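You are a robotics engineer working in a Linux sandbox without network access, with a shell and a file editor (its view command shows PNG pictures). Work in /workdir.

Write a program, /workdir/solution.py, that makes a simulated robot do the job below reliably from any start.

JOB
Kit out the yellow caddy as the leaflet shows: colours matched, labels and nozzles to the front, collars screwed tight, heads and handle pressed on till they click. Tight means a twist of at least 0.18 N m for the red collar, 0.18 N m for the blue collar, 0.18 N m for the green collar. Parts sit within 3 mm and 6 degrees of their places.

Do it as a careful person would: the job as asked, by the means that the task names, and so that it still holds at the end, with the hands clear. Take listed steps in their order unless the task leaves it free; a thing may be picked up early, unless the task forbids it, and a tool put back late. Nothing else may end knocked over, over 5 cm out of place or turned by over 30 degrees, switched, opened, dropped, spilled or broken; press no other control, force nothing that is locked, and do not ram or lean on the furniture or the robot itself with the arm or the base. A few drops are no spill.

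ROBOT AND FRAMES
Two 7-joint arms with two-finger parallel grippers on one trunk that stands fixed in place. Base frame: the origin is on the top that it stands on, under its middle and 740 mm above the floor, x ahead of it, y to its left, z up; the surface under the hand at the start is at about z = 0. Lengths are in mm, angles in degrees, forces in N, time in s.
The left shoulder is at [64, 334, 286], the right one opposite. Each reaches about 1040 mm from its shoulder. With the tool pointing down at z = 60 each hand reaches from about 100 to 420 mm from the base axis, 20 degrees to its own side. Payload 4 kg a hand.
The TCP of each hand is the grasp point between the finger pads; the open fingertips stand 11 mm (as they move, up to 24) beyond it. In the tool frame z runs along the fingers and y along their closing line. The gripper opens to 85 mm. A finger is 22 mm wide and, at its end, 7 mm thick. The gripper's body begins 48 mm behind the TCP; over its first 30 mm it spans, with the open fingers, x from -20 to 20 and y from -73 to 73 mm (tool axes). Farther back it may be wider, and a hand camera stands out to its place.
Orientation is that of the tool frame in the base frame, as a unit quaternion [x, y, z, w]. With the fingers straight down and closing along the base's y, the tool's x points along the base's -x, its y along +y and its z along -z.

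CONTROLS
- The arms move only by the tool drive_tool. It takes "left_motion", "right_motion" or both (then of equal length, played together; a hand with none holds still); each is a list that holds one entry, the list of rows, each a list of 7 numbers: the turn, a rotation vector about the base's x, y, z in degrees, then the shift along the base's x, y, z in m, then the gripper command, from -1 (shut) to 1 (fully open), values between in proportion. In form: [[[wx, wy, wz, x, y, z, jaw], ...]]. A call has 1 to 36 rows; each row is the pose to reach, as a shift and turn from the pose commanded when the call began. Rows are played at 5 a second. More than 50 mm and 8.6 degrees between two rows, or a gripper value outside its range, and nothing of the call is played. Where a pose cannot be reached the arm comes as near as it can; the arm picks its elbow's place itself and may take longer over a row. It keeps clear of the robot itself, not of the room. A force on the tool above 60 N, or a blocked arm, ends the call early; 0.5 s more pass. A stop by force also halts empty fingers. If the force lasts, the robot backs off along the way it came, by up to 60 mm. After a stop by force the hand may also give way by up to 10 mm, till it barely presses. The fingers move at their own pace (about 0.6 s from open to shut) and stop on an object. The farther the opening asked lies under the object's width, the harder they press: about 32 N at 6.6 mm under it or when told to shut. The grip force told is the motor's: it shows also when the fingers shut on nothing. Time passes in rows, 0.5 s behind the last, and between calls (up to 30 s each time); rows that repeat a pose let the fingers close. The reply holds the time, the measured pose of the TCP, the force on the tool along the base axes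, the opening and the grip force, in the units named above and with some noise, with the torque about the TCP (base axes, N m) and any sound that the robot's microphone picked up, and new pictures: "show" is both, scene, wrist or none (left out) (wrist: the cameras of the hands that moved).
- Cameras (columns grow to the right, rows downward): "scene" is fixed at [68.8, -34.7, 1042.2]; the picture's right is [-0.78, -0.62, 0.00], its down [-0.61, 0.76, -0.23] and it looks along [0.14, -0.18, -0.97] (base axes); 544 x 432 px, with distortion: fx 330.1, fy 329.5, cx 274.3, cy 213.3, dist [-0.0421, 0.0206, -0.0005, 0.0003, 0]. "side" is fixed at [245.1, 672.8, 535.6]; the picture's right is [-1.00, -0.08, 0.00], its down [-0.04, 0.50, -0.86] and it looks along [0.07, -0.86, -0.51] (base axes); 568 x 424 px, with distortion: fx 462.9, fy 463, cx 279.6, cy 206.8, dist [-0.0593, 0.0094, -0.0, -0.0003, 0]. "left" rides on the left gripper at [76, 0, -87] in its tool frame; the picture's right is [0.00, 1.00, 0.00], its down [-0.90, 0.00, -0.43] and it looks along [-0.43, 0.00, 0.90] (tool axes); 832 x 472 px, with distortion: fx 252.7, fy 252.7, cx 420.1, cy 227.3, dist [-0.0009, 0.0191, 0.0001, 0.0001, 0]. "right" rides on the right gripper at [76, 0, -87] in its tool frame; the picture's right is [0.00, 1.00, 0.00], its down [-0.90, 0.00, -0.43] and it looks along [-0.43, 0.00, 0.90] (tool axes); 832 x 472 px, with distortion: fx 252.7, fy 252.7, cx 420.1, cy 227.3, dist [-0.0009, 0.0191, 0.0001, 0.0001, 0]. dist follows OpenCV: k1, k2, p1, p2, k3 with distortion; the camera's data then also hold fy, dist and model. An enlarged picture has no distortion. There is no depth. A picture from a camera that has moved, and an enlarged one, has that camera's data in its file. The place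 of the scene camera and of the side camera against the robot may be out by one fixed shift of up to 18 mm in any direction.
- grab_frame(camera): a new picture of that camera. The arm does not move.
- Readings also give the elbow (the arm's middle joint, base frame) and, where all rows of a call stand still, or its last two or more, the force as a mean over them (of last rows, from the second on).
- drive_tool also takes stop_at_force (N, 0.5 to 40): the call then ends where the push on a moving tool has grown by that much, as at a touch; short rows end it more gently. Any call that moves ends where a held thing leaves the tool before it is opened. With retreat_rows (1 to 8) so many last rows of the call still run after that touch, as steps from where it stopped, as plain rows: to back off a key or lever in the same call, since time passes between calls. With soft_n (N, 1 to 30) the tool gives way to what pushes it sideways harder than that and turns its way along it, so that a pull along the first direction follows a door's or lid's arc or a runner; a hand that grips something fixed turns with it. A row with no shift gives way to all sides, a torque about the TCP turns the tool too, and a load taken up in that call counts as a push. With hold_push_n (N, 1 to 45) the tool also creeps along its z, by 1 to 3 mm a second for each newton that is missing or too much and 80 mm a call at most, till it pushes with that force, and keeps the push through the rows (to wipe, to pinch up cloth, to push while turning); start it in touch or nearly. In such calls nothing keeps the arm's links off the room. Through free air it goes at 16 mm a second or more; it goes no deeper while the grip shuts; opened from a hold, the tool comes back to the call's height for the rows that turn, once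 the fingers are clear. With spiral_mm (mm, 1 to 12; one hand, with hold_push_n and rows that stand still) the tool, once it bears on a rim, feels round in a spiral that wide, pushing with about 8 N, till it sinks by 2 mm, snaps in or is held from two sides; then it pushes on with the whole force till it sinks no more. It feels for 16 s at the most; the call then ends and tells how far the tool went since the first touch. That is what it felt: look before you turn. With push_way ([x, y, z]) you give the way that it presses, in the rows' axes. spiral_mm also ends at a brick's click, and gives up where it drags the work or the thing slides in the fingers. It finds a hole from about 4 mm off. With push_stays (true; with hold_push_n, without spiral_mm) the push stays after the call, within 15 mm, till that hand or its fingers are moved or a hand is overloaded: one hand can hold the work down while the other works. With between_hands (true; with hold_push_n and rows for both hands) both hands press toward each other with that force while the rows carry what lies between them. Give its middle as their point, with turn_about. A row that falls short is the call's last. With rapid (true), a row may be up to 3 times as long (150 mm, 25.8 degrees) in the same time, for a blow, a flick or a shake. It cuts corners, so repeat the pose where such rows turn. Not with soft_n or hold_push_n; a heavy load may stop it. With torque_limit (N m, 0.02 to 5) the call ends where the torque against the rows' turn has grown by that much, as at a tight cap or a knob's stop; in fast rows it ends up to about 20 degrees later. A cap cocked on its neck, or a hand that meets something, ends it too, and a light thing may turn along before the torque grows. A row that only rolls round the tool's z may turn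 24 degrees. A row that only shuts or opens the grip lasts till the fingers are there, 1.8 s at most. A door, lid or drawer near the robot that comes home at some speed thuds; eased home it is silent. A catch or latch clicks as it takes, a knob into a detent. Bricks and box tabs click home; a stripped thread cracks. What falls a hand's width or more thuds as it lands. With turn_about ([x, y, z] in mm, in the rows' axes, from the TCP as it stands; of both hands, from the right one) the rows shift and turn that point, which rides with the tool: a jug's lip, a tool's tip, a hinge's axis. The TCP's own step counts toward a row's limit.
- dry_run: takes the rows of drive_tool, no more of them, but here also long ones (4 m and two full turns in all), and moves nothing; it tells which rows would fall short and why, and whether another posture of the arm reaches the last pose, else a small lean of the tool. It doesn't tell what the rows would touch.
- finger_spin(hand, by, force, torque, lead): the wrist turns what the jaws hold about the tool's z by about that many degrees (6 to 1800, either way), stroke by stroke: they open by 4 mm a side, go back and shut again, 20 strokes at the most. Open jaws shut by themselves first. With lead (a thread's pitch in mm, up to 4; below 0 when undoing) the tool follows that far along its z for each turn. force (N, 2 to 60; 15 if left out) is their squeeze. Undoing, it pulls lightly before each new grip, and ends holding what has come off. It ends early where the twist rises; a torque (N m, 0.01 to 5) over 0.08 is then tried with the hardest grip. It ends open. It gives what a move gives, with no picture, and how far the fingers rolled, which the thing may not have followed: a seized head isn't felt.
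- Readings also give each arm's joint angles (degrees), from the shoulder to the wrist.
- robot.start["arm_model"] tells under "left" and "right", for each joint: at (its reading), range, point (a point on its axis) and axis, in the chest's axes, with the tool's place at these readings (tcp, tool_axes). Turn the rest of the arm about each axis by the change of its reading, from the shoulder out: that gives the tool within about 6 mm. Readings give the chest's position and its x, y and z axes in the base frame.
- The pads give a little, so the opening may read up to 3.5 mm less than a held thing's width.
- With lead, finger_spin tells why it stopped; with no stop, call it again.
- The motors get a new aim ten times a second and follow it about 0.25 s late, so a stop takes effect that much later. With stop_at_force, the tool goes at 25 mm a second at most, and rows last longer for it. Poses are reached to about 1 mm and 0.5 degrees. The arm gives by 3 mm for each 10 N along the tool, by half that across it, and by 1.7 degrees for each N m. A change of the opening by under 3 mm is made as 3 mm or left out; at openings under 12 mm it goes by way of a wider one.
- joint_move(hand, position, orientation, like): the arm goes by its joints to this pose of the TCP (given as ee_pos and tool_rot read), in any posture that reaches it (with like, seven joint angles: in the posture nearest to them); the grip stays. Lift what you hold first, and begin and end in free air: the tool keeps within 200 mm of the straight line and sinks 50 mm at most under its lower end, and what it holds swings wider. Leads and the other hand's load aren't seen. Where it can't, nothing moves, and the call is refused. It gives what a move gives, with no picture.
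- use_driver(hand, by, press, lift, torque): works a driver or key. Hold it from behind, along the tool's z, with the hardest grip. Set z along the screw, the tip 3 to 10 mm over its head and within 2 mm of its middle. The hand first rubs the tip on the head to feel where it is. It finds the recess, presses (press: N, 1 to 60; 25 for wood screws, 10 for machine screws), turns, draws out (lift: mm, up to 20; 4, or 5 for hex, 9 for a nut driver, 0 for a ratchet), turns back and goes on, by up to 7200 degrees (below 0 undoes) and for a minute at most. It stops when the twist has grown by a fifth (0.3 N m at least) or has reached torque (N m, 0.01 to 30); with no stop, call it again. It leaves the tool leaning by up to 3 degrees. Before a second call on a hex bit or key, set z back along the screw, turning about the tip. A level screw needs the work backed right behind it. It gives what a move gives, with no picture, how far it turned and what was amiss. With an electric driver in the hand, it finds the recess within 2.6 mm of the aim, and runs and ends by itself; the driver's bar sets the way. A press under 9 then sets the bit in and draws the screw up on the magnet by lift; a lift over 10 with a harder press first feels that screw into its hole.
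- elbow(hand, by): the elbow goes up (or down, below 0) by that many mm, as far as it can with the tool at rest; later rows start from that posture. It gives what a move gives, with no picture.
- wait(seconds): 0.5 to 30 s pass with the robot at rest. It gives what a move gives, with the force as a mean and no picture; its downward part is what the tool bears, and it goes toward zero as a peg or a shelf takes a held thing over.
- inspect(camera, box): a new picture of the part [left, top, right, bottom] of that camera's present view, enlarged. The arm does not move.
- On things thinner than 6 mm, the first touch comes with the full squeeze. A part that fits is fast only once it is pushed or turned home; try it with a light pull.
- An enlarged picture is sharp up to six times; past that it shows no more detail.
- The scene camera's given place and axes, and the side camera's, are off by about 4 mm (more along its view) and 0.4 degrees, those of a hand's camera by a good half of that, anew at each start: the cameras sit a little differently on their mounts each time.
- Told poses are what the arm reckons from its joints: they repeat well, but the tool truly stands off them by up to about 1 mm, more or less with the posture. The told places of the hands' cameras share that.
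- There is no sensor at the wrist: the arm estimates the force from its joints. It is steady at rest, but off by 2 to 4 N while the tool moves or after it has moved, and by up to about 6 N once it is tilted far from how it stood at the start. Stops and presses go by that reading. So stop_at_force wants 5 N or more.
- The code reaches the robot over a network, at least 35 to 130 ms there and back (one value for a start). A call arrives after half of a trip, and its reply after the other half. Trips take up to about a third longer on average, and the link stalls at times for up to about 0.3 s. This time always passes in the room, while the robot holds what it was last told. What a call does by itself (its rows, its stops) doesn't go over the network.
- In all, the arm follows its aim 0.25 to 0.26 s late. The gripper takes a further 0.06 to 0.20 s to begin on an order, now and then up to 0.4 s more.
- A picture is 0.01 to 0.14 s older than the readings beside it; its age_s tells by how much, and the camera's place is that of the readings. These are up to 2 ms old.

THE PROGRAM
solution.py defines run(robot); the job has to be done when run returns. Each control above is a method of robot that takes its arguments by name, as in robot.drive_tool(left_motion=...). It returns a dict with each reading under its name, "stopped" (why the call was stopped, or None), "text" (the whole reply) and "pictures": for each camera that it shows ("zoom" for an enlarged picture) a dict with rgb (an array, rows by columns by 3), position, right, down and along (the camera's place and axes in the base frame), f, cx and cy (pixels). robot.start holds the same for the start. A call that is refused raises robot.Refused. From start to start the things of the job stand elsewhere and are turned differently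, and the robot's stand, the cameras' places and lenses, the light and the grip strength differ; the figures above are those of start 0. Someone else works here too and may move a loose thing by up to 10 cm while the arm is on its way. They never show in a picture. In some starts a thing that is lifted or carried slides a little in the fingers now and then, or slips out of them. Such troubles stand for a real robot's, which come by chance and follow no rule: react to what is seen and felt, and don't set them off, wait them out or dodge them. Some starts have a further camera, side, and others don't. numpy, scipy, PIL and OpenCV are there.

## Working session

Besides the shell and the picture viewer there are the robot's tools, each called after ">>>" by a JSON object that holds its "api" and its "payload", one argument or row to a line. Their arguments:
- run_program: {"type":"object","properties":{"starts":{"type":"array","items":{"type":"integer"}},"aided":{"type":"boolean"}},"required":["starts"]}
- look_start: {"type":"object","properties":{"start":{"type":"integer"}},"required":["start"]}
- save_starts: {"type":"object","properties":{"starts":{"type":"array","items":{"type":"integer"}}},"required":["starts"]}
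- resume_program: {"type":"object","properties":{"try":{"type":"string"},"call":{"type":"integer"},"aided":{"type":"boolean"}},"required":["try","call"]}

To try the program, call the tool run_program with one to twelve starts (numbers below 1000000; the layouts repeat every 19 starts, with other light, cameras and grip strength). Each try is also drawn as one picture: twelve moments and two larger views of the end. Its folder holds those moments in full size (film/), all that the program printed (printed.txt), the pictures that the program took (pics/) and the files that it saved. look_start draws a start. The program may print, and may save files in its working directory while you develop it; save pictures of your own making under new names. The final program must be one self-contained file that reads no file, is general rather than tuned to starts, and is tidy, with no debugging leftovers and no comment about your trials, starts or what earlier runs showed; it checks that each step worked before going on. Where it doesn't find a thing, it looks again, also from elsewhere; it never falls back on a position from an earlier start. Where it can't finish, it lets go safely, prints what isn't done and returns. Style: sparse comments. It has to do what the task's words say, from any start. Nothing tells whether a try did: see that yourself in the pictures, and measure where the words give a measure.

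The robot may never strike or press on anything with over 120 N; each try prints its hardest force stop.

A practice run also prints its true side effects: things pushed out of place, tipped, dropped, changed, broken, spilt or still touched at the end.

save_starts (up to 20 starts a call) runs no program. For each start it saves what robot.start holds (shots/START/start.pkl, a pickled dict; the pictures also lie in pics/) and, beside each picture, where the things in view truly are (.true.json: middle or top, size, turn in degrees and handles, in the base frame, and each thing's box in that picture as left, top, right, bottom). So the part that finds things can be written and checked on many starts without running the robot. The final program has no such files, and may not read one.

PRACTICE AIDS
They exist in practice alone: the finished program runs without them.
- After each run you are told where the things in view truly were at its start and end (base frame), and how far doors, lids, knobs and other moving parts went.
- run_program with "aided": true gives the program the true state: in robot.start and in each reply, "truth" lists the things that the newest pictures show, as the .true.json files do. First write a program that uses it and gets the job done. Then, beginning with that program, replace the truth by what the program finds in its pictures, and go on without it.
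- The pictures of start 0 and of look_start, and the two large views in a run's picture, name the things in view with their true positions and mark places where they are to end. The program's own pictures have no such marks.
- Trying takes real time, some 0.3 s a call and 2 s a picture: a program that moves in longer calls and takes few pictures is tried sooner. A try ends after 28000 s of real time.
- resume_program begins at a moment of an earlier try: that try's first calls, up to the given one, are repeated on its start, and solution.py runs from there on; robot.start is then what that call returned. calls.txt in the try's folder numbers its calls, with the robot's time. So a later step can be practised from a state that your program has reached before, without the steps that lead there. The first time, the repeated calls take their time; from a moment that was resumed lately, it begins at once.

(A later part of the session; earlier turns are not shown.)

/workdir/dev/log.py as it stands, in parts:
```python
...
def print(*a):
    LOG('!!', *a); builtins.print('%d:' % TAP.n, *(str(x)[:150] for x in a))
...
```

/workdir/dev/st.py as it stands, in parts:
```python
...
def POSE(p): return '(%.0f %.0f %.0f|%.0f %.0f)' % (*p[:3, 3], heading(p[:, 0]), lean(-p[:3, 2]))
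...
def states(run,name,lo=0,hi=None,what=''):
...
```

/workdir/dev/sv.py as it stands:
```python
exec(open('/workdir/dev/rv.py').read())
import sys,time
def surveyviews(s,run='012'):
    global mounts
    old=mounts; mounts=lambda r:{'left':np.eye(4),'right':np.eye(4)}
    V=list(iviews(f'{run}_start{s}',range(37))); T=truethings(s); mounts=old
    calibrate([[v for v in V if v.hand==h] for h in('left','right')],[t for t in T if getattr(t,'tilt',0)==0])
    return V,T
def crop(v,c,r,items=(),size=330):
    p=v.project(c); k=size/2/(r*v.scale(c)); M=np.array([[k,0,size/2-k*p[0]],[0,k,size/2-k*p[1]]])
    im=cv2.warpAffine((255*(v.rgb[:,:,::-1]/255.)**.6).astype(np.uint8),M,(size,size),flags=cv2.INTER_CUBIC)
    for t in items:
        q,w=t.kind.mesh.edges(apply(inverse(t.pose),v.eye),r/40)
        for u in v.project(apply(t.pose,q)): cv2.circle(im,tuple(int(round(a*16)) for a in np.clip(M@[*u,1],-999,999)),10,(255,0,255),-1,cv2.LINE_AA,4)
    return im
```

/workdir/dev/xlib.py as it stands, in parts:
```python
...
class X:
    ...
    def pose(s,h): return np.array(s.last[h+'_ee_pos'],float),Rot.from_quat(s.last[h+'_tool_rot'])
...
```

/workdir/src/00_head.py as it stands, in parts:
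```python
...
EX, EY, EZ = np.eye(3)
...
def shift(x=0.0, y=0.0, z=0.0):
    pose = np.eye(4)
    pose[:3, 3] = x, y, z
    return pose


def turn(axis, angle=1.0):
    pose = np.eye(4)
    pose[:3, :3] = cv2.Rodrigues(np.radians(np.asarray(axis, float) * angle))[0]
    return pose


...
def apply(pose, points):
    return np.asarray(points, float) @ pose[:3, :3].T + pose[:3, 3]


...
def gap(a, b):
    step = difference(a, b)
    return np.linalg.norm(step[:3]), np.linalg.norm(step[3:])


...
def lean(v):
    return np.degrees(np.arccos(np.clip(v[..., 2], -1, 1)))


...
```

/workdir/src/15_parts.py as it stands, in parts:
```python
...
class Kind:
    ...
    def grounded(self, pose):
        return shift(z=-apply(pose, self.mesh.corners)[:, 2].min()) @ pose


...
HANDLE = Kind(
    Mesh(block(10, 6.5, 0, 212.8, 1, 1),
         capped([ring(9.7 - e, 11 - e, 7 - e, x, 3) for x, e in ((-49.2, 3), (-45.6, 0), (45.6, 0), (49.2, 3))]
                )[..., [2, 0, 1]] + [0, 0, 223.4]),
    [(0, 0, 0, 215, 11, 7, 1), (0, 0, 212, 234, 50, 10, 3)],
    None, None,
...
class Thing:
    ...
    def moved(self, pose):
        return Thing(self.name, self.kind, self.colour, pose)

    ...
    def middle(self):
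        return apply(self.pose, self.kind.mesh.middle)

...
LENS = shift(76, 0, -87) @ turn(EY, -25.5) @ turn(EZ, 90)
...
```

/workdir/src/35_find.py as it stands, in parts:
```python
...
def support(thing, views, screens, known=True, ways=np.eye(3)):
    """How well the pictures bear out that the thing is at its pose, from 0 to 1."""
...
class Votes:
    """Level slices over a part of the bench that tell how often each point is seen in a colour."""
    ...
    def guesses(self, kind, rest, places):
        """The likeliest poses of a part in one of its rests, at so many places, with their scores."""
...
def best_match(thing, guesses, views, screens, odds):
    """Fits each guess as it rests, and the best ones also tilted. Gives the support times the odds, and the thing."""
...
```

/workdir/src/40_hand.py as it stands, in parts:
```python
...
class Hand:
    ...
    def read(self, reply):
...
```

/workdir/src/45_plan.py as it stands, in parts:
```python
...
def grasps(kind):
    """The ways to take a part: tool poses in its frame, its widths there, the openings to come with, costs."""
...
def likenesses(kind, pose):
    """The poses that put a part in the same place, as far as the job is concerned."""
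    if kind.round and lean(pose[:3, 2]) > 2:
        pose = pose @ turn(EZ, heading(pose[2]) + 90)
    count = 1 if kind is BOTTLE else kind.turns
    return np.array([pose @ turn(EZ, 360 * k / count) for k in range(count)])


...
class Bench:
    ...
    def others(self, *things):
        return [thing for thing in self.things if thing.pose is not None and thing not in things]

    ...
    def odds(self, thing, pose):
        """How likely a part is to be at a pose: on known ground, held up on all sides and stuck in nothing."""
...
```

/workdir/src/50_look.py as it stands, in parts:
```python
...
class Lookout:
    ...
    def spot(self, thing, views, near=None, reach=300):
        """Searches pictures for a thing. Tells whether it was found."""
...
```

View /tmp/a.png

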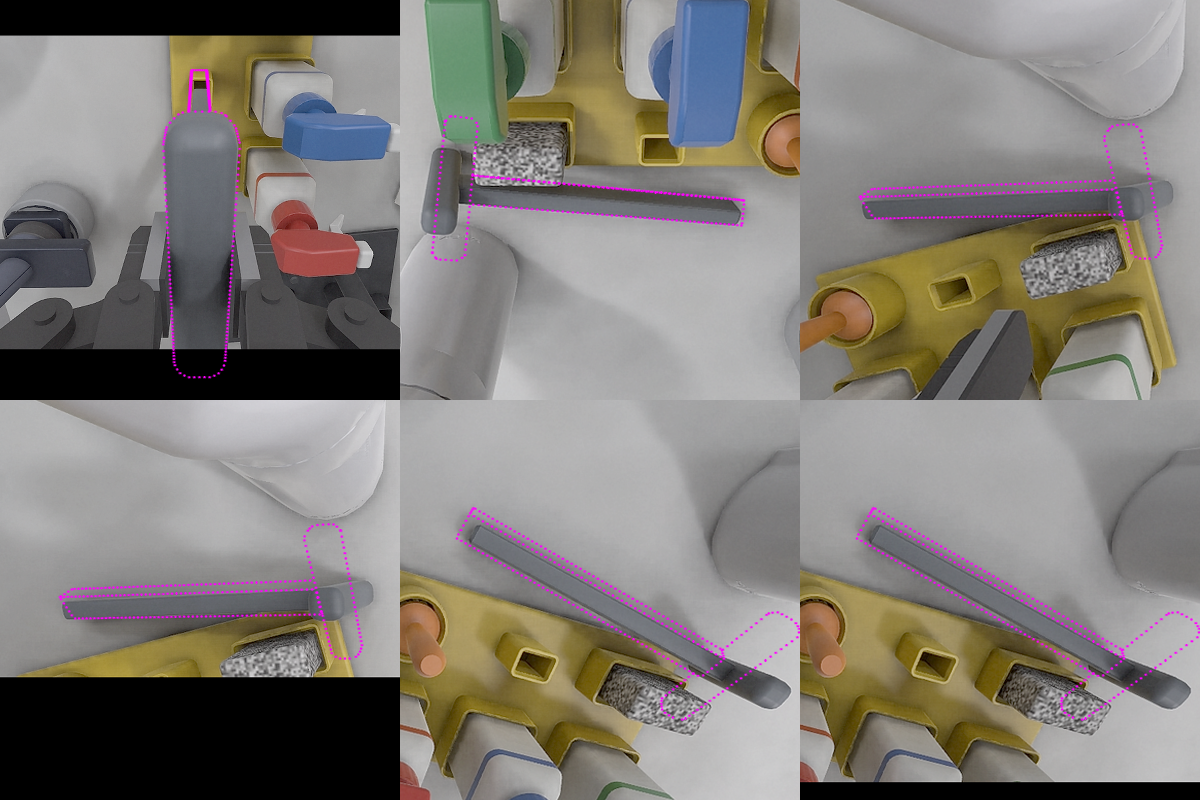

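```bash
cd /workdir && export OMP_NUM_THREADS=1 OPENBLAS_NUM_THREADS=1; cat src/30_view.py | sed -n '/^class View/,$p'; python3 - <<'E'
exec(open('/workdir/dev/st.py').read())
L,w,o,c=grasps(HANDLE)
for p,W,O,C in zip(L,w,o,c):
    if W==20 and O==36 and lean(-p[:3,2])<35: print(POSE(p),round(C),apply(p,LENS[:3,3]).round())
job,a,n=[x for x in states('025_start62','spot',760,760,'handle')][-1]; t,vs=a[:2]; oth=job.bench.others(t); odds=functools.partial(job.bench.odds,t)
print(len(vs),[v.n for v in vs])
for spin in (45,60,75,90,105,120):
    g=turn(EZ,172)@HANDLE.grounded(turn(EX,79)@turn(EZ,spin)); g=shift(*([144,221]-apply(g,HANDLE.mesh.middle)[:2]))@g
    s,m=best_match(t,[g],vs,oth,odds); print(spin,round(s,2),m.middle.round(),lean(m.pose[:3,2]).round(),lean(m.pose[:3,0]).round(),odds(m.pose),support(m,vs,oth,known=False))
E
```

```text
class View:
    """An enlarged picture from a hand's camera, with that camera's pose."""

    def __init__(self, picture, tool, width, mount, cast):
        self.f, self.centre = picture["f"], np.array([picture["cx"], picture["cy"]])
        self.rgb = np.clip(picture["rgb"] / cast, 0, 255).astype(np.uint8)
        self.size = np.array(self.rgb.shape[1::-1])
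        self.told, self.tool, self.width = camera_pose(picture), tool, width
        self.pose = self.told @ mount
        self.clear = np.ones(self.rgb.shape[:2], np.uint8)
        for piece in gripper_outline(width):
            corners = np.clip(self.project(apply(tool, piece)), -20000, 20000).astype(np.int32)
            cv2.fillConvexPoly(self.clear, cv2.convexHull(corners), 0)
        self.clear = cv2.erode(self.clear, None, iterations=int(2 + self.f / 130))
        self.masks = {}
        self.tones = np.uint16(1000 * np.log(blur(self.rgb.astype(np.float32), 0.8) + 20))
        # Like pictures taken with the hand elsewhere: only edges that show in all of them count.
        self.twins = []

    @property
    def eye(self):
        return self.pose[:3, 3]

    def project(self, points):
        local = (points - self.eye) @ self.pose[:3, :3]
        return self.centre + self.f * local[..., :2] / np.maximum(local[..., 2:], 1e-3)

    def scale(self, points):
        """Pixels per mm at these points."""
        return self.f / np.maximum((points - self.eye) @ self.pose[:3, 2], 30)

    def framed(self, points):
        pixels = self.project(points)
        return ((pixels > 3) & (pixels < self.size - 4)).all(-1)

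    def at(self, image, points):
        column, row = np.clip(np.round(self.project(points)), 0, self.size - 1).astype(int).T
        return image[row, column]

    def shows(self, points, screens=()):
        """Which points are in the picture and not behind the gripper or the given things."""
        seen = self.framed(points) & (self.at(self.clear, points) > 0)
        for thing in screens:
            seen[seen] = ~thing.hides(self.eye, points[seen])
        return seen

    def mask(self, colour):
        """How well each pixel fits a colour or a finish, from 0 to 255."""
        if colour not in self.masks:
            rgb = blur(self.rgb.astype(np.float32), 0.7)
            hue, saturation, value = cv2.split(cv2.cvtColor(rgb, cv2.COLOR_RGB2HSV))
            vivid = ramp(saturation * value / (value + 12), 0.14, 0.26)
            light = value / np.percentile(value[::4, ::4][self.clear[::4, ::4] >= self.clear.max()] + 1, 75)
            if colour in HUES:
                a, b, c, d = HUES[colour]
                hue = (hue - a) % 360 + a
                fit = vivid * ramp(hue, a, b) * ramp(hue, d, c)
            elif colour == "speckled":
                size = min(1.0, 0.75 * self.eye[2] / self.f)
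                small = cv2.resize(np.log1p(light), None, fx=size, fy=size, interpolation=cv2.INTER_AREA)
                rough = np.sqrt(np.abs(cv2.medianBlur(cv2.cornerMinEigenVal(small, 3), 5)))
                fit = (1 - vivid) * cv2.resize(ramp(rough, 0.011, 0.023), tuple(self.size))
            elif colour == "slender":
                disc = cv2.getStructuringElement(cv2.MORPH_ELLIPSE, [int(13 * self.f / self.eye[2]) | 1] * 2)
                ridge = cv2.morphologyEx(self.tones.min(2), cv2.MORPH_TOPHAT, disc) / 1000
                fit = self.mask("white") / 255 * ramp(ridge, 0.025, 0.08)
            else:
                fit = (1 - vivid) * ramp(light, *((0.7, 0.5) if colour == "dark" else (0.4, 0.6)))
            self.masks[colour] = (255 * fit * self.clear).astype(np.uint8)
        return self.masks[colour]


def sample(image, pixels):
    return cv2.remap(image, np.float32(pixels), None, cv2.INTER_LINEAR, borderMode=cv2.BORDER_REPLICATE)


class Probes:
    """Short search lines across a model's edges in one picture."""

    def __init__(self, view, points, ways, reach):
        pixels = view.project(points)
        along = view.project(points + 0.1 * ways) - pixels
        self.scale = np.median(view.scale(points))
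        along = unit(along)
        across = along[:, ::-1] * [1, -1]
        self.points = points
        self.slope = np.stack([np.einsum("ij,ij->i", view.project(points + 0.1 * e) - pixels, across) * 10
                               for e in np.eye(3)], 1)
        self.half = int(np.clip(reach * self.scale, 4, 70)) + 2
        line = pixels[:, None] + np.arange(-self.half - 1, self.half + 2)[:, None] * across[:, None]
        line, along = np.float32(line), np.float32(along[:, None])
        tones = np.float32([sum(sample(each.tones, line + k * along) for k in (-2.7, -0.9, 0.9, 2.7))
                            for each in (view, *view.twins)]) / 4000
        steep = np.sqrt(np.square(tones[:, :, 2:] - tones[:, :, :-2]) @ np.ones(3, np.float32)).min(0) / 2
        before, here, after = steep[:, :-2], steep[:, 1:-1], steep[:, 2:]
        peak = (here > before) & (here >= after)
        self.offsets = np.arange(1 - self.half, self.half) + peak * (after - before) / np.maximum(
            2 * (2 * here - before - after), 1e-9)
        self.strength = peak * here ** 2 / (here ** 2 + 0.03 ** 2) * np.sqrt(here / (steep.max(1, keepdims=True) + 1e-9))

    def pull(self, moved, width):
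        """For probes whose edges have moved so many pixels: the way to the picture's edge, and its weight."""
        miss = self.offsets - moved[:, None]
        weight = self.strength * np.exp(-0.5 * (miss / max(width * self.scale, 0.8)) ** 2)
        best = np.arange(len(miss)), weight.argmax(1)
        return miss[best], weight[best]

    def jacobian(self, frame):
        """How the edges move in the picture for shifts along and turns round a frame's axes."""
        return np.c_[self.slope @ frame[:3, :3], np.radians(np.cross(self.points - frame[:3, 3], self.slope)) @ frame[:3, :3]]
(0 0 231|180 0) 0 [-76.   0. 318.]
(0 0 231|0 0) 0 [ 76.   0. 318.]
(1 0 231|180 8) 0 [-63.   0. 327.]
(1 0 231|0 8) 0 [ 88.   0. 307.]
(2 0 230|180 15) 0 [-49.   0. 334.]
(2 0 230|0 15) 0 [ 98.   0. 295.]
(3 0 230|180 23) 0 [-34.   0. 340.]
(3 0 230|0 23) 0 [106.   0. 281.]
(4 0 230|180 30) 0 [-18.   0. 343.]
(4 0 230|0 30) 0 [113.   0. 267.]
(-4 0 230|180 30) 0 [-113.    0.  267.]
(-4 0 230|0 30) 0 [ 18.   0. 343.]
(-3 0 230|180 22) 0 [-106.    0.  281.]
(-3 0 230|0 22) 0 [ 34.   0. 340.]
(-2 0 230|180 15) 0 [-98.   0. 295.]
(-2 0 230|0 15) 0 [ 49.   0. 334.]
(-1 0 231|180 8) 0 [-88.   0. 307.]
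(-1 0 231|0 8) 0 [ 63.   0. 327.]
9 [734, 735, 736, 740, 741, 742, 745, 749, 757]
45 0.37 [147. 220.  36.] 76.0 65.0 1.0 0.4422156728941795
60 0.65 [144. 221.  32.] 79.0 11.0 1.0 0.7800562620413198
75 0.65 [144. 221.  32.] 80.0 10.0 1.0 0.7801416361403566
90 0.76 [144. 221.  32.] 79.0 11.0 1.0 0.7581766218091707
105 0.65 [144. 221.  32.] 80.0 10.0 1.0 0.7813251797997399
120 0.15 [146. 222.  34.] 79.0 32.0 0.6 0.2557167414380241
```

```bash
cd /workdir && export OMP_NUM_THREADS=1 OPENBLAS_NUM_THREADS=1; python3 - <<'E'
exec(open('/workdir/dev/st.py').read())
job,a,n=[x for x in states('025_start62','spot',760,760,'handle')][-1]; t,vs=a[:2]; oth=job.bench.others(t); odds=functools.partial(job.bench.odds,t)
g=turn(EZ,172)@HANDLE.grounded(turn(EX,79)@turn(EZ,90)); g=shift(*([144,221]-apply(g,HANDLE.mesh.middle)[:2]))@g
s,T=best_match(t,[g],vs,oth,odds)
_bm=best_match
def best_match(thing,guesses,*a):
    print(len(guesses),[ (int(np.linalg.norm(thing.moved(p).middle-T.middle)),int(min(gap(p,q)[1] for q in likenesses(HANDLE,T.pose)))) for p in guesses]); r=_bm(thing,guesses,*a); print(r[0]); return r
print(job.spot(*a),a[2:])
near=a[2]; v=Votes(vs,'dark',oth,near[:2]-140,near[:2]+140)
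for s,p in v.guesses(HANDLE,HANDLE.grounded(turn(EX,78)@turn(EZ,90)),6): print(round(s,2),t.moved(p).middle.round(),min(gap(p,q)[1] for q in likenesses(HANDLE,T.pose)),odds(p))
E
```

```text
5 [(489, 80), (24, 90), (119, 79), (125, 79), (132, 79)]
0.2522412488627439
24 [(16, 89), (19, 167), (44, 167), (33, 89), (83, 89), (41, 89), (50, 89), (26, 89), (98, 116), (97, 113), (98, 127), (93, 95), (53, 159), (88, 134), (125, 97), (115, 123), (112, 127), (24, 163), (35, 163), (41, 162), (94, 116), (70, 159), (88, 113), (112, 79)]
0.28786463638365395
24 [(85, 98), (86, 99), (93, 99), (80, 97), (48, 22), (87, 102), (106, 100), (97, 109), (97, 107), (94, 58), (51, 22), (41, 87), (17, 168), (23, 90), (101, 95), (99, 63), (42, 87), (79, 118), (49, 87), (85, 100), (100, 113), (91, 101), (111, 89), (50, 86)]
0.25267305605669016
False [array([140.38, 215.3 ,  26.12]), 140]
0.69 [152. 180.  34.] 12.529860107206943 0.6
0.59 [184. 239.  34.] 157.14810022668925 0.6
0.61 [101. 307.  34.] 102.49286867729562 0.6
0.51 [158. 289.  34.] 89.51518315866404 0.6
0.51 [152. 359.  34.] 144.49072368069713 0.6
0.4 [178. 319.  34.] 107.51395855847149 0.6
0.32 [153. 286.  34.] 5.602306404394357 0.6
0.51 [109. 244.  34.] 35.52457999755282 0.6
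0.49 [ 83. 286.  34.] 84.49419502725516 0.6
0.49 [237. 285.  34.] 137.5124279767094 0.6
0.48 [219. 225.  34.] 41.52242821835289 0.6
0.38 [181. 241.  34.] 18.516591966231893 0.6
0.49 [121. 290.  34.] 83.5156793103804 0.6
0.47 [ 60. 316.  34.] 96.49326858184715 1.0
```

```bash
cd /workdir; ls; wc -l src/*.py; cat build.sh
```

```text
build.sh
dev
pics
runs
shots
solution.py
src
start0
tools
  112 src/00_head.py
  106 src/10_mesh.py
  245 src/15_parts.py
   45 src/20_arm.py
  138 src/30_view.py
  236 src/35_find.py
  125 src/40_hand.py
  313 src/45_plan.py
  224 src/50_look.py
  316 src/55_job.py
 1860 total
#!/bin/sh
# build.sh [dev]
cd /workdir; cat src/*.py > solution.py
[ -n "$1" ] && cat dev/log.py >> solution.py
[ -n "$2" ] && cat $2 >> solution.py
python3 -c "exec(open('solution.py').read())" && wc -l solution.py
```

```bash
cd /workdir; cat src/00_head.py src/15_parts.py src/20_arm.py
```

```text
"""Kits out the cleaning caddy: bottles, dip tubes, collars, heads, brush, pumice block, handle.

Lengths are in mm and angles in degrees. A pose is a 4 x 4 matrix in the base frame.
"""
import copy
import functools
import itertools

import cv2
import numpy as np
from scipy import ndimage
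from scipy.spatial import ConvexHull
from scipy.spatial.transform import Rotation

EX, EY, EZ = np.eye(3)
COLOURS = ("red", "blue", "green")
NEVER = 1e4


class Trouble(Exception):
    """A step did not work."""


# ---------------------------------------------------------------- poses

def wrap(angle, period=360.0):
    return (angle + period / 2) % period - period / 2


def unit(v):
    return v / np.maximum(np.linalg.norm(v, axis=-1, keepdims=True), 1e-9)


def shift(x=0.0, y=0.0, z=0.0):
    pose = np.eye(4)
    pose[:3, 3] = x, y, z
    return pose


def turn(axis, angle=1.0):
    pose = np.eye(4)
    pose[:3, :3] = cv2.Rodrigues(np.radians(np.asarray(axis, float) * angle))[0]
    return pose


def inverse(pose):
    return np.linalg.inv(pose)


def apply(pose, points):
    return np.asarray(points, float) @ pose[:3, :3].T + pose[:3, 3]


def apply_each(poses, points):
    return (poses[:, :3].reshape(-1, 4) @ np.c_[points, np.ones(len(points))].T).reshape(len(poses), 3, -1).transpose(0, 2, 1)


def nudged(pose, step):
    """Shifts by step[:3] and turns about the pose's own origin by step[3:], in outer axes."""
    out = pose.copy()
    out[:3, :3] = turn(step[3:])[:3, :3] @ pose[:3, :3]
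    out[:3, 3] += step[:3]
    return out


def difference(a, b):
    """The step that nudges a into b."""
    spin = Rotation.from_matrix(b[:3, :3] @ a[:3, :3].T).as_rotvec(degrees=True)
    return np.r_[b[:3, 3] - a[:3, 3], spin]


def gap(a, b):
    step = difference(a, b)
    return np.linalg.norm(step[:3]), np.linalg.norm(step[3:])


def heading(v):
    return np.degrees(np.arctan2(v[1], v[0]))


def lean(v):
    return np.degrees(np.arccos(np.clip(v[..., 2], -1, 1)))


def upright(x, y, z=0.0, yaw=0.0):
    return shift(x, y, z) @ turn(EZ, yaw)


def pointing_down(x, y, z, yaw, tilt=0.0):
    """A tool pose with its camera toward yaw; tilt swings the fingers toward the camera's side."""
    return upright(x, y, z, yaw) @ turn(EX, 180) @ turn(EY, tilt)


def raised(pose, height):
    return shift(z=max(height - pose[2, 3], 0)) @ pose


def tipping(pose):
    """A tool pose's turn away from pointing down, as a rotation vector, and its yaw without that turn."""
    tip = unit(np.cross(pose[:3, 2], EZ)) * lean(-pose[:3, 2])
    return tip, heading((turn(-tip) @ pose)[:, 0])


def along(poses, pace):
    """Even steps of pace at most from the first pose through the others."""
    marks = np.cumsum([0, *(max(np.divide(gap(a, b), (pace, 7.5))) for a, b in zip(poses, poses[1:]))])
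    places = np.interp(np.linspace(0, marks[-1], int(marks[-1]) + 2)[1:-1], marks, range(len(poses)))
    return [*(nudged(poses[int(p)], p % 1 * difference(poses[int(p)], poses[int(p) + 1])) for p in places), poses[-1]]


def line(start, goal, pace):
    return along([start, goal], pace)


# ---------------------------------------------------------------- the parts

PITCH, FRONT_ROW, BACK_ROW, FLOOR, RIMS = 92.0, -38.0, 42.0, 12.0, 43.0
RACK_PITCH, RACK_TOP = 64.0, 8.0


def pocket(x, y, hx, hy, r, top, n=3):
    rings = [ring(hx - inset, hy - inset, max(r - inset, 0.5), z, n)
             for inset, z in ((0, 8), (0, top), (3.5, top - 1.3), (3.5, FLOOR))]
    return capped(rings)[1:] + [x, y, 0]


class Kind:
    """What is known of a sort of part.

    solids: rounded boxes (x, y, z0, z1, half x, half y, corner radius) that stand for it in clearance checks.
    tinted, plain: tell the points of its surface that bear its colour, and those that don't.
    grips: (point, closing axis, width, depths of the fingertips past the point, cost).
    rests: the ways in which it can stand or lie, as turns of its frame.
    turns: the number of turns about its z that leave it looking the same.
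    stands: whether it stays upright without a holder.
    contrast, purity: how well its edges and its colour show, as shares of the usual.
    """

    def __init__(self, mesh, solids, tinted=None, plain=None, grips=(), rests=(), turns=1, stands=True,
                 contrast=1.0, purity=1.0):
        self.mesh, self.solids, self.grips, self.turns = mesh, np.array(solids, float), grips, turns
        self.contrast, self.purity = contrast, purity
        self.round, self.stands = turns > 4, stands
        self.rests = [self.grounded(rest) for rest in (np.eye(4), *rests)]
        self.angles = np.arange(0, 360, 6 if mesh.radius > 75 else 15)
        self.slants = [self.grounded(turn(EX, tilt) @ turn(EZ, spin))
                       for tilt in self.angles if 0 < tilt < 180 for spin in range(0, 360 // turns, 90)]
        count = 4000
        face = np.searchsorted(np.cumsum(mesh.areas), (np.arange(count) + 0.5) / count * mesh.areas.sum())
        u, v = (np.arange(count)[:, None] * [0.7548777, 0.5698403] % 1).T[:, :, None]
        a, b, c, d = mesh.quads[face].transpose(1, 0, 2)
        points, normals = (1 - v) * (a + u * (b - a)) + v * (d + u * (c - d)), mesh.normals[face]

        def patch(chosen):
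            spots = np.c_[points, normals][chosen]
            return spots[np.linspace(0, len(spots) - 1, 200).astype(int)]

        self.tinted = patch(tinted(points, normals) if tinted else slice(None))
        self.plain = patch(plain(points, normals)) if plain else np.empty((0, 6))
        pool, hull = np.vstack([mesh.corners, points]), [mesh.middle]
        far = np.full(len(pool), np.inf)
        for _ in range(50):
            far = np.minimum(far, np.linalg.norm(pool - hull[-1], axis=1))
            hull.append(pool[far.argmax()])
        self.hull = np.array(hull)

    def grounded(self, pose):
        return shift(z=-apply(pose, self.mesh.corners)[:, 2].min()) @ pose


CADDY = Kind(
    Mesh(block(135, 75, 0, 8, 2, 2),
         *[pocket(k * PITCH, FRONT_ROW, 31.4, 31.4, 5.5, 41.1) for k in (-1, 0, 1)],
         pocket(-PITCH, BACK_ROW, 24.6, 24.6, 24.6, 44, 6),
         pocket(0, BACK_ROW, 14.8, 10.8, 3, 55),
         pocket(PITCH, BACK_ROW, 32.3, 17.8, 3, 44)),
    [(0, 0, 0, 8, 135, 75, 0), *[(k * PITCH, FRONT_ROW, 0, 44, 32, 32, 7) for k in (-1, 0, 1)],
     (-PITCH, BACK_ROW, 0, 46, 25, 25, 25), (0, BACK_ROW, 0, 57, 15, 11, 4), (PITCH, BACK_ROW, 0, 46, 33, 18, 5)],
    lambda p, n: n[:, 2] > -0.5, contrast=0.9)

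RACK = Kind(
    Mesh(block(94.8, 129.8, 0, RACK_TOP, 1.5, 2),
         *[lathe((13.3, RACK_TOP), (13.3, 137.5), (10.5, 137.5)) + [k * RACK_PITCH, 45, 0] for k in (-1, 0, 1)]),
    [(0, 0, -8, RACK_TOP, 95, 130, 0), (30, 108, 0, 45, 15, 11, 2),
     *[(k * RACK_PITCH, 45, 0, 137.5, 13.4, 13.4, 13.4) for k in (-1, 0, 1)],
     *[(k * RACK_PITCH, -20, 0, top, r, r, r) for k in (-1, 0, 1) for top, r in ((35, 10), (55, 6))]],
    lambda p, n: p[:, 2] > RACK_TOP - 1, purity=0.7)
RACK.plain = np.array([(*point, 0, *EZ) for t in np.linspace(-1, 1, 32)
                       for point in ((-103, 130 * t), (103, 130 * t), (95 * t, -138), (95 * t, 138))])

BOTTLE = Kind(
    Mesh(capped([*[ring(27.1, 27.1, 9.1, z) for z in (2.3, 89, 97, 99.5)],
                 *lathe((14, 124), (13, 140), (11.3, 140), (11.3, 90))]), lines=(89, 97)),
    [(0, 0, 0, 103, 27, 27, 8), (0, 0, 0, 113, 20, 20, 12), (0, 0, 0, 140, 14, 14, 14)],
    lambda p, n: (np.abs(p[:, 2] - 93) < 4) & (np.abs(p[:, :2]).max(1) > 20),
    lambda p, n: (np.abs(p[:, 2] - 67) > 37) & (np.hypot(p[:, 0], p[:, 1]) > 12),
    [*[((0, 0, z), axis, 54, depths, cost) for axis in (EX, EY)
       for z, depths, cost in ((87, (11, 5), 0), (50, (8,), 80), (15, (8,), 120))],
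     *[((0, 0, 133), turn(EZ, a)[:3, 0], 27.5, (10, 6), 60) for a in range(0, 180, 30)]],
    [turn(EX, 90)], 4, purity=0.55)
BOTTLE.rests[0] = np.eye(4)
LABEL_TITLE = np.array([(x, -27, z) for x in range(-14, 15, 2) for z in range(73, 85, 2)], float)

TUBE = Kind(
    Mesh(capped(lathe((3, -127.5), (3, -32), (9.4, -22), (9.4, 0), (13, 0), (13, 2.3), (6, 2.3), (6, 28), (4.5, 30), n=4)),
         lines=(30,)),
    [(0, 0, -128, 0, 3, 3, 3), (0, 0, -26, 0, 10, 10, 10), (0, 0, 0, 3, 13, 13, 13), (0, 0, 0, 30, 6, 6, 6)],
    None, None,
    [((0, 0, 18), EX, 12, (13, 9, 5), 0), ((0, 0, -13), EX, 19, (6,), 100),
     *[((0, 0, z), EX, 6, (2.5,), 150 - z) for z in range(-45, -125, -15)]],
    [turn(EX, 85.5)], 24, False, 0.9, 0.8)
TUBE.rests[0] = shift(z=137.5 - RACK_TOP)

COLLAR = Kind(
    Mesh(lathe((7.2, 21.1), (14.5, 19), (14.5, 0), (17.6, 0), (17.6, 21.2), (7.2, 21.2))),
    [(0, 0, 0, 21, 18, 18, 18)],
    lambda p, n: (np.hypot(p[:, 0], p[:, 1]) > 15) | (np.abs(n[:, 2]) > 0.5), None,
    [((0, 0, 11), EX, 36, (9, 6.5, 4), 0), *[((0, 0, z), EX, 36, (4,), 80) for z in (6, 15)], ((0, 0, 10.5), EZ, 21, (4, -6), 80)],
    [turn(EX, 180), turn(EX, 90)], 24)

HEAD = Kind(
    Mesh(slab([(20.2, 14), (26.2, 22), (18.4, 37.4), (-0.3, 42.6), (-34.7, 38.5), (-34.7, 21.4), (-11, 14)], 11.8, 1.2),
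         lathe((7, 8), (7, 0), (10.5, 0), (10.5, 15), n=4),
         slab([(-46.2, 23.1), (-46.2, 36.8), (-34.8, 36.8), (-34.8, 23.1)], 7.9, 1.5),
         slab([(-23.3, 18), (-26.2, -0.4), (-33, 1.8), (-33.3, 21.7)], 5.5),
         slab([(-26.2, -0.4), (-41.7, -18.6), (-44.1, -15.9), (-33, 1.8)], 5.5), lines=(37.4,)),
    [(0, -4, 14, 42, 12, 31, 1), (0, 0, 0, 14, 10.4, 10.4, 10.4), (0, -40, 23, 38, 8, 6.5, 1),
     (0, -29, 0, 20, 5.5, 5, 1), (0, -37, -19, 0, 5.5, 7, 1)],
    lambda p, n: (p[:, 1] > -34.75) & ((p[:, 1] > -20) | (p[:, 2] > 22)),
    lambda p, n: (p[:, 1] < -38) | ((p[:, 1] < -20) & (p[:, 2] < 8)),
    [((0, -1, 28), EX, 24, (15, 10, 3), 0), ((0, -10, 26), EY, 71.5, (9, 5, 1), 30), ((0, 0, 21), EZ, 42.5, (9, 5), 40),
     *[((0, 0, 3), axis, 21, (4,), 100) for axis in (EX, EY)], ((0, -46, 30), EZ, 13.7, (4,), 200)],
    [turn(EY, 90), turn(EY, -90), turn(EX, 174.3)], 1, False)
HEAD.rests[0] = shift(z=35.3 - RACK_TOP) @ turn(EX, 3.7)

BRUSH = Kind(
    Mesh(capped(lathe((18, 0), (18, 23.4), (18.9, 23.5), (18.9, 31), (7.2, 40), (9.7, 110), (6, 118), n=5))),
    [(0, 0, 0, 34, 19, 19, 19), (0, 0, 0, 118, 9.3, 9.3, 9.3)],
    lambda p, n: p[:, 2] > 23, None,
    [((0, 0, 100), EX, 18.3, (18, 7), 0), ((0, 0, 70), EX, 16.5, (6, 3), 50), ((0, 0, 27), EX, 37.5, (8, 4), 80)],
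    [turn(EX, 90), turn(EX, 96.4)], 24)

PUMICE = Kind(
    Mesh(capped([ring(27.5 - e, 12.8 - e, 4.3 - e, z, 2) for e, z in ((1.6, 0), (0, 2.5), (0, 72.4), (1.6, 75))])),
    [(0, 0, 0, 75, 27.5, 13, 3)],
    None, None,
    [((0, 0, z), axis, width, (18, 8, 3), cost) for z, cost in ((60, 0), (20, 80)) for axis, width in ((EX, 55), (EY, 26))],
    [turn(EX, 90), turn(EY, 90)], 2)

HANDLE = Kind(
    Mesh(block(10, 6.5, 0, 212.8, 1, 1),
         capped([ring(9.7 - e, 11 - e, 7 - e, x, 3) for x, e in ((-49.2, 3), (-45.6, 0), (45.6, 0), (49.2, 3))]
                )[..., [2, 0, 1]] + [0, 0, 223.4]),
    [(0, 0, 0, 215, 11, 7, 1), (0, 0, 212, 234, 50, 10, 3)],
    None, None,
    [((0, 0, 223), EY, 20, (17,), 0), *[((0, 0, z), EX, 21, (5, 2), 40 + abs(z - 155)) for z in (190, 155, 110, 60)],
     *[((0, 0, z), EX, 21, (-3,), 140) for z in (170, 145)], *[((x, 0, 223), EZ, 22, (6,), 200) for x in (-32, 32)]],
    [turn(EX, 89)], 2, False)

HOLDERS = {kind: [(k * RACK_PITCH, y) for k in (-1, 0, 1)] for kind, y in ((TUBE, 45), (HEAD, -20), (COLLAR, -102))}
HOLDERS[HANDLE] = [(30, 108)]
# Heights above its seat at which a part meets what takes it, has surely gone in, and rests before it is made fast.
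MOUTH = {BOTTLE: 31, TUBE: 128, COLLAR: 46, HEAD: 25, BRUSH: 33, PUMICE: 33, HANDLE: 45}
INSIDE = {BOTTLE: 20, TUBE: 17, COLLAR: 13, HEAD: 20.5, BRUSH: 22, PUMICE: 22, HANDLE: 28}
LOOSE = {COLLAR: 8, HEAD: 16, HANDLE: 10}


class Thing:
    """One part. seat is its place in the caddy's frame, base the part that takes it, pose None where unknown."""

    def __init__(self, name, kind, colour, pose=None, seat=None, base=None):
        self.name, self.kind, self.colour, self.pose = name, kind, colour, pose
        self.seat, self.base = seat, base
        self.aboard = self.done = False
        self.fast = kind not in (COLLAR, HEAD, HANDLE)
        self.last_seen, self.label_votes = None, np.zeros(4)
        self.sightings, self.mirages, self.tried, self.stops = [], [], [], []

    def lose(self, near=None):
        self.last_seen = self.middle if near is None else near
        self.pose, self.aboard, self.done = None, False, False

    def moved(self, pose):
        return Thing(self.name, self.kind, self.colour, pose)

    @property
    def middle(self):
        return apply(self.pose, self.kind.mesh.middle)

    @property
    def hull(self):
        return apply(self.pose, self.kind.hull)

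    def distances(self, points, overhangs=True):
        return distances(apply(inverse(self.pose), points), self.kind.solids, overhangs)

    def hides(self, eye, points):
        rays, middle = points - eye, self.middle - eye
        part = np.clip(rays @ middle / np.einsum("ij,ij->i", rays, rays), 0, 1)
        hidden = np.linalg.norm(part[:, None] * rays - middle, axis=1) < self.kind.mesh.radius
        if hidden.any():
            back = inverse(self.pose)
            hidden[hidden] = self.kind.mesh.hides(apply(back, eye), apply(back, points[hidden]))
        return hidden


def tilted(thing, angle=15):
    return thing.pose is None or lean(thing.pose[:3, 2]) > angle


# ---------------------------------------------------------------- the gripper

LENS = shift(76, 0, -87) @ turn(EY, -25.5) @ turn(EZ, 90)
WIDEST = 85.0


def fingertip(width):
    """How far the fingertips stand beyond the TCP."""
    return np.sqrt(57.15 ** 2 - (width / 2 - 5) ** 2) - 32.2


def knuckles(width):
    """The (y, z) ends of a finger's inner and outer link."""
    half, tip = width / 2, fingertip(width)
    return np.array([[(12.7, -76), (half + 7.8, tip - 44)], [(55 + width / 11, -63 - width / 3.5), (half + 25, tip - 50)]])


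def finger_pads(width):
    tip = fingertip(width)
    outline = [(-11, tip - 37.5), (11, tip - 37.5), (11, tip - 3), (8, tip), (-8, tip), (-11, tip - 3)]
    return [apply(turn(EZ, 90), slab(outline, 3.3)) + [0, side * (width / 2 + 3.3), 0] for side in (-1, 1)]


def gripper_outline(width):
    """Corner points of convex pieces that cover the gripper as its own camera sees it."""
    half, tip = width / 2, fingertip(width)
    square = np.array([(-1, -1), (-1, 1), (1, 1), (1, -1)])
    sections = [(9, [(half + 7, tip - 5), (half + 14.5, tip - 5), (half + 14.5, tip - 44), (half + 7, tip - 44)]),
                (14, [(half + 5, tip - 36), (half + 16, tip - 36), (half + 30, tip - 46), (half + 5, tip - 60)]),
                (15, [(0, -47), (24, -47), (44, -80), (0, -110)])]
    sections += [(x, (link[:, None] + 6 * square).reshape(-1, 2)) for x, link in zip((20, 16), knuckles(width))]
    return [np.array([(x, side * y, z) for y, z in outline for x in (-hx, hx)])
            for hx, outline in sections for side in (-1, 1)] + [p.reshape(-1, 3) for p in finger_pads(width)]


def gripper_balls(width):
    """Balls (x, y, z, radius) that fill the gripper and the wrist; the first 24 are the pads."""
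    half, tip = width / 2, fingertip(width)
    finger = [(x, half + 3.8, tip - z, 3.8) for x in (-7.2, 0, 7.2) for z in (3.8, 13, 23, 33)]
    finger += [(x, half + 9, tip - z, 5) for x in (-3.5, 3.5) for z in (11, 22, 33)]
    inner, outer = knuckles(width)
    finger += [(x, *(inner[0] + t * (inner[1] - inner[0])), 7) for x in (-12, 0, 12) for t in (0.5, 0.75, 1)]
    finger += [(x, *(outer[0] + t * (outer[1] - outer[0])), 8) for x in (-7, 7) for t in (0, 0.33, 0.67, 1)]
    finger += [(0, 9, -61, 14), (0, 24, -80, 20), (56, 30, -153, 22), (-45, 7, -93, 16), (-45, 7, -109, 16)]
    balls = [(x, side * y, z, r) for x, y, z, r in finger for side in (-1, 1)]
    balls += [(82, 0, -99, 22), (54, 0, -114, 10), (56, 0, -153, 22)]
    return np.array(balls + [(0, 0, -z, 41) for z in (128, 165, 200, 235, 270)] + [(0, 0, -310, 55)])


# ---------------------------------------------------------------- kinematics

class Linkage:
    """One arm's joints, taken from the robot's own model."""

    def __init__(self, model, chest):
        back, points, axes = chest, [], []
        for point, axis, angle in zip(np.array(model["point"]), np.array(model["axis"]), model["at"]):
            points.append(apply(back, point))
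            axes.append(back[:3, :3] @ axis)
            back = back @ shift(*point) @ turn(axis, -angle) @ shift(*-point)
        tool = shift(*model["tcp"])
        tool[:3, :3] = Rotation.from_matrix(np.transpose(model["tool_axes"])).as_matrix()
        self.points, self.axes, self.tool = np.array(points), unit(np.array(axes)), back @ tool
        self.low, self.high = np.transpose(model["range"])
        self.signs = np.sign(self.axes.sum(1))
        self.shoulder = np.r_[points[0][:2], points[1][2]]
        self.lengths = np.diff([points[1][2], points[3][2], points[5][2], self.tool[2, 3]])

    def joints(self, poses):
        """The joint angles that reach these poses with the elbow up."""
        upper, fore, hand = self.lengths
        wrist = poses[:, :3, 3] - hand * poses[:, :3, 2] - self.shoulder
        span = np.linalg.norm(wrist, axis=1)
        bend = np.arccos(np.clip((span ** 2 - upper ** 2 - fore ** 2) / (2 * upper * fore), -1, 1))
        swing = np.arctan2(wrist[:, 1], wrist[:, 0])
        bow = np.arccos(wrist[:, 2] / span) - np.arctan2(fore * np.sin(bend), upper + fore * np.cos(bend))
        forearm = Rotation.from_euler("ZY", np.c_[swing, bow + bend]).inv().as_matrix()
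        rest = forearm @ poses[:, :3, :3] @ self.tool[:3, :3].T
        side = np.where(rest[:, 0, 2] < 0, -1, 1)
        angles = (swing, bow, 0 * bow, bend, np.arctan2(side * rest[:, 1, 2], side * rest[:, 0, 2]),
                  side * np.arccos(np.clip(rest[:, 2, 2], -1, 1)), np.arctan2(side * rest[:, 2, 1], -side * rest[:, 2, 0]))
        return np.degrees(np.transpose(angles)) * self.signs

    def elbows(self, joints):
        swing, bow = np.radians(joints * self.signs)[:, :2].T
        return self.shoulder + self.lengths[0] * np.c_[np.sin(bow) * np.cos(swing), np.sin(bow) * np.sin(swing), np.cos(bow)]

    def strain(self, joints):
        """A cost that grows toward the joints' limits and as the upper arm leans back."""
        spare = np.minimum(joints - self.low - [40, 98, 0, 12, 0, 3, 0], self.high - joints - [40, 5, 0, 1.5, 0, 2, 0])
        cost = ramp(spare, np.array([30, 10, 1, 8, 1, 6, 40]), 0) ** 2 @ [20, 20, 0, 20, 0, 20, 50] + (joints[..., 4] / 25) ** 2
        return cost + (spare.min(-1) < 0) * (NEVER - 100 * spare.min(-1))
```

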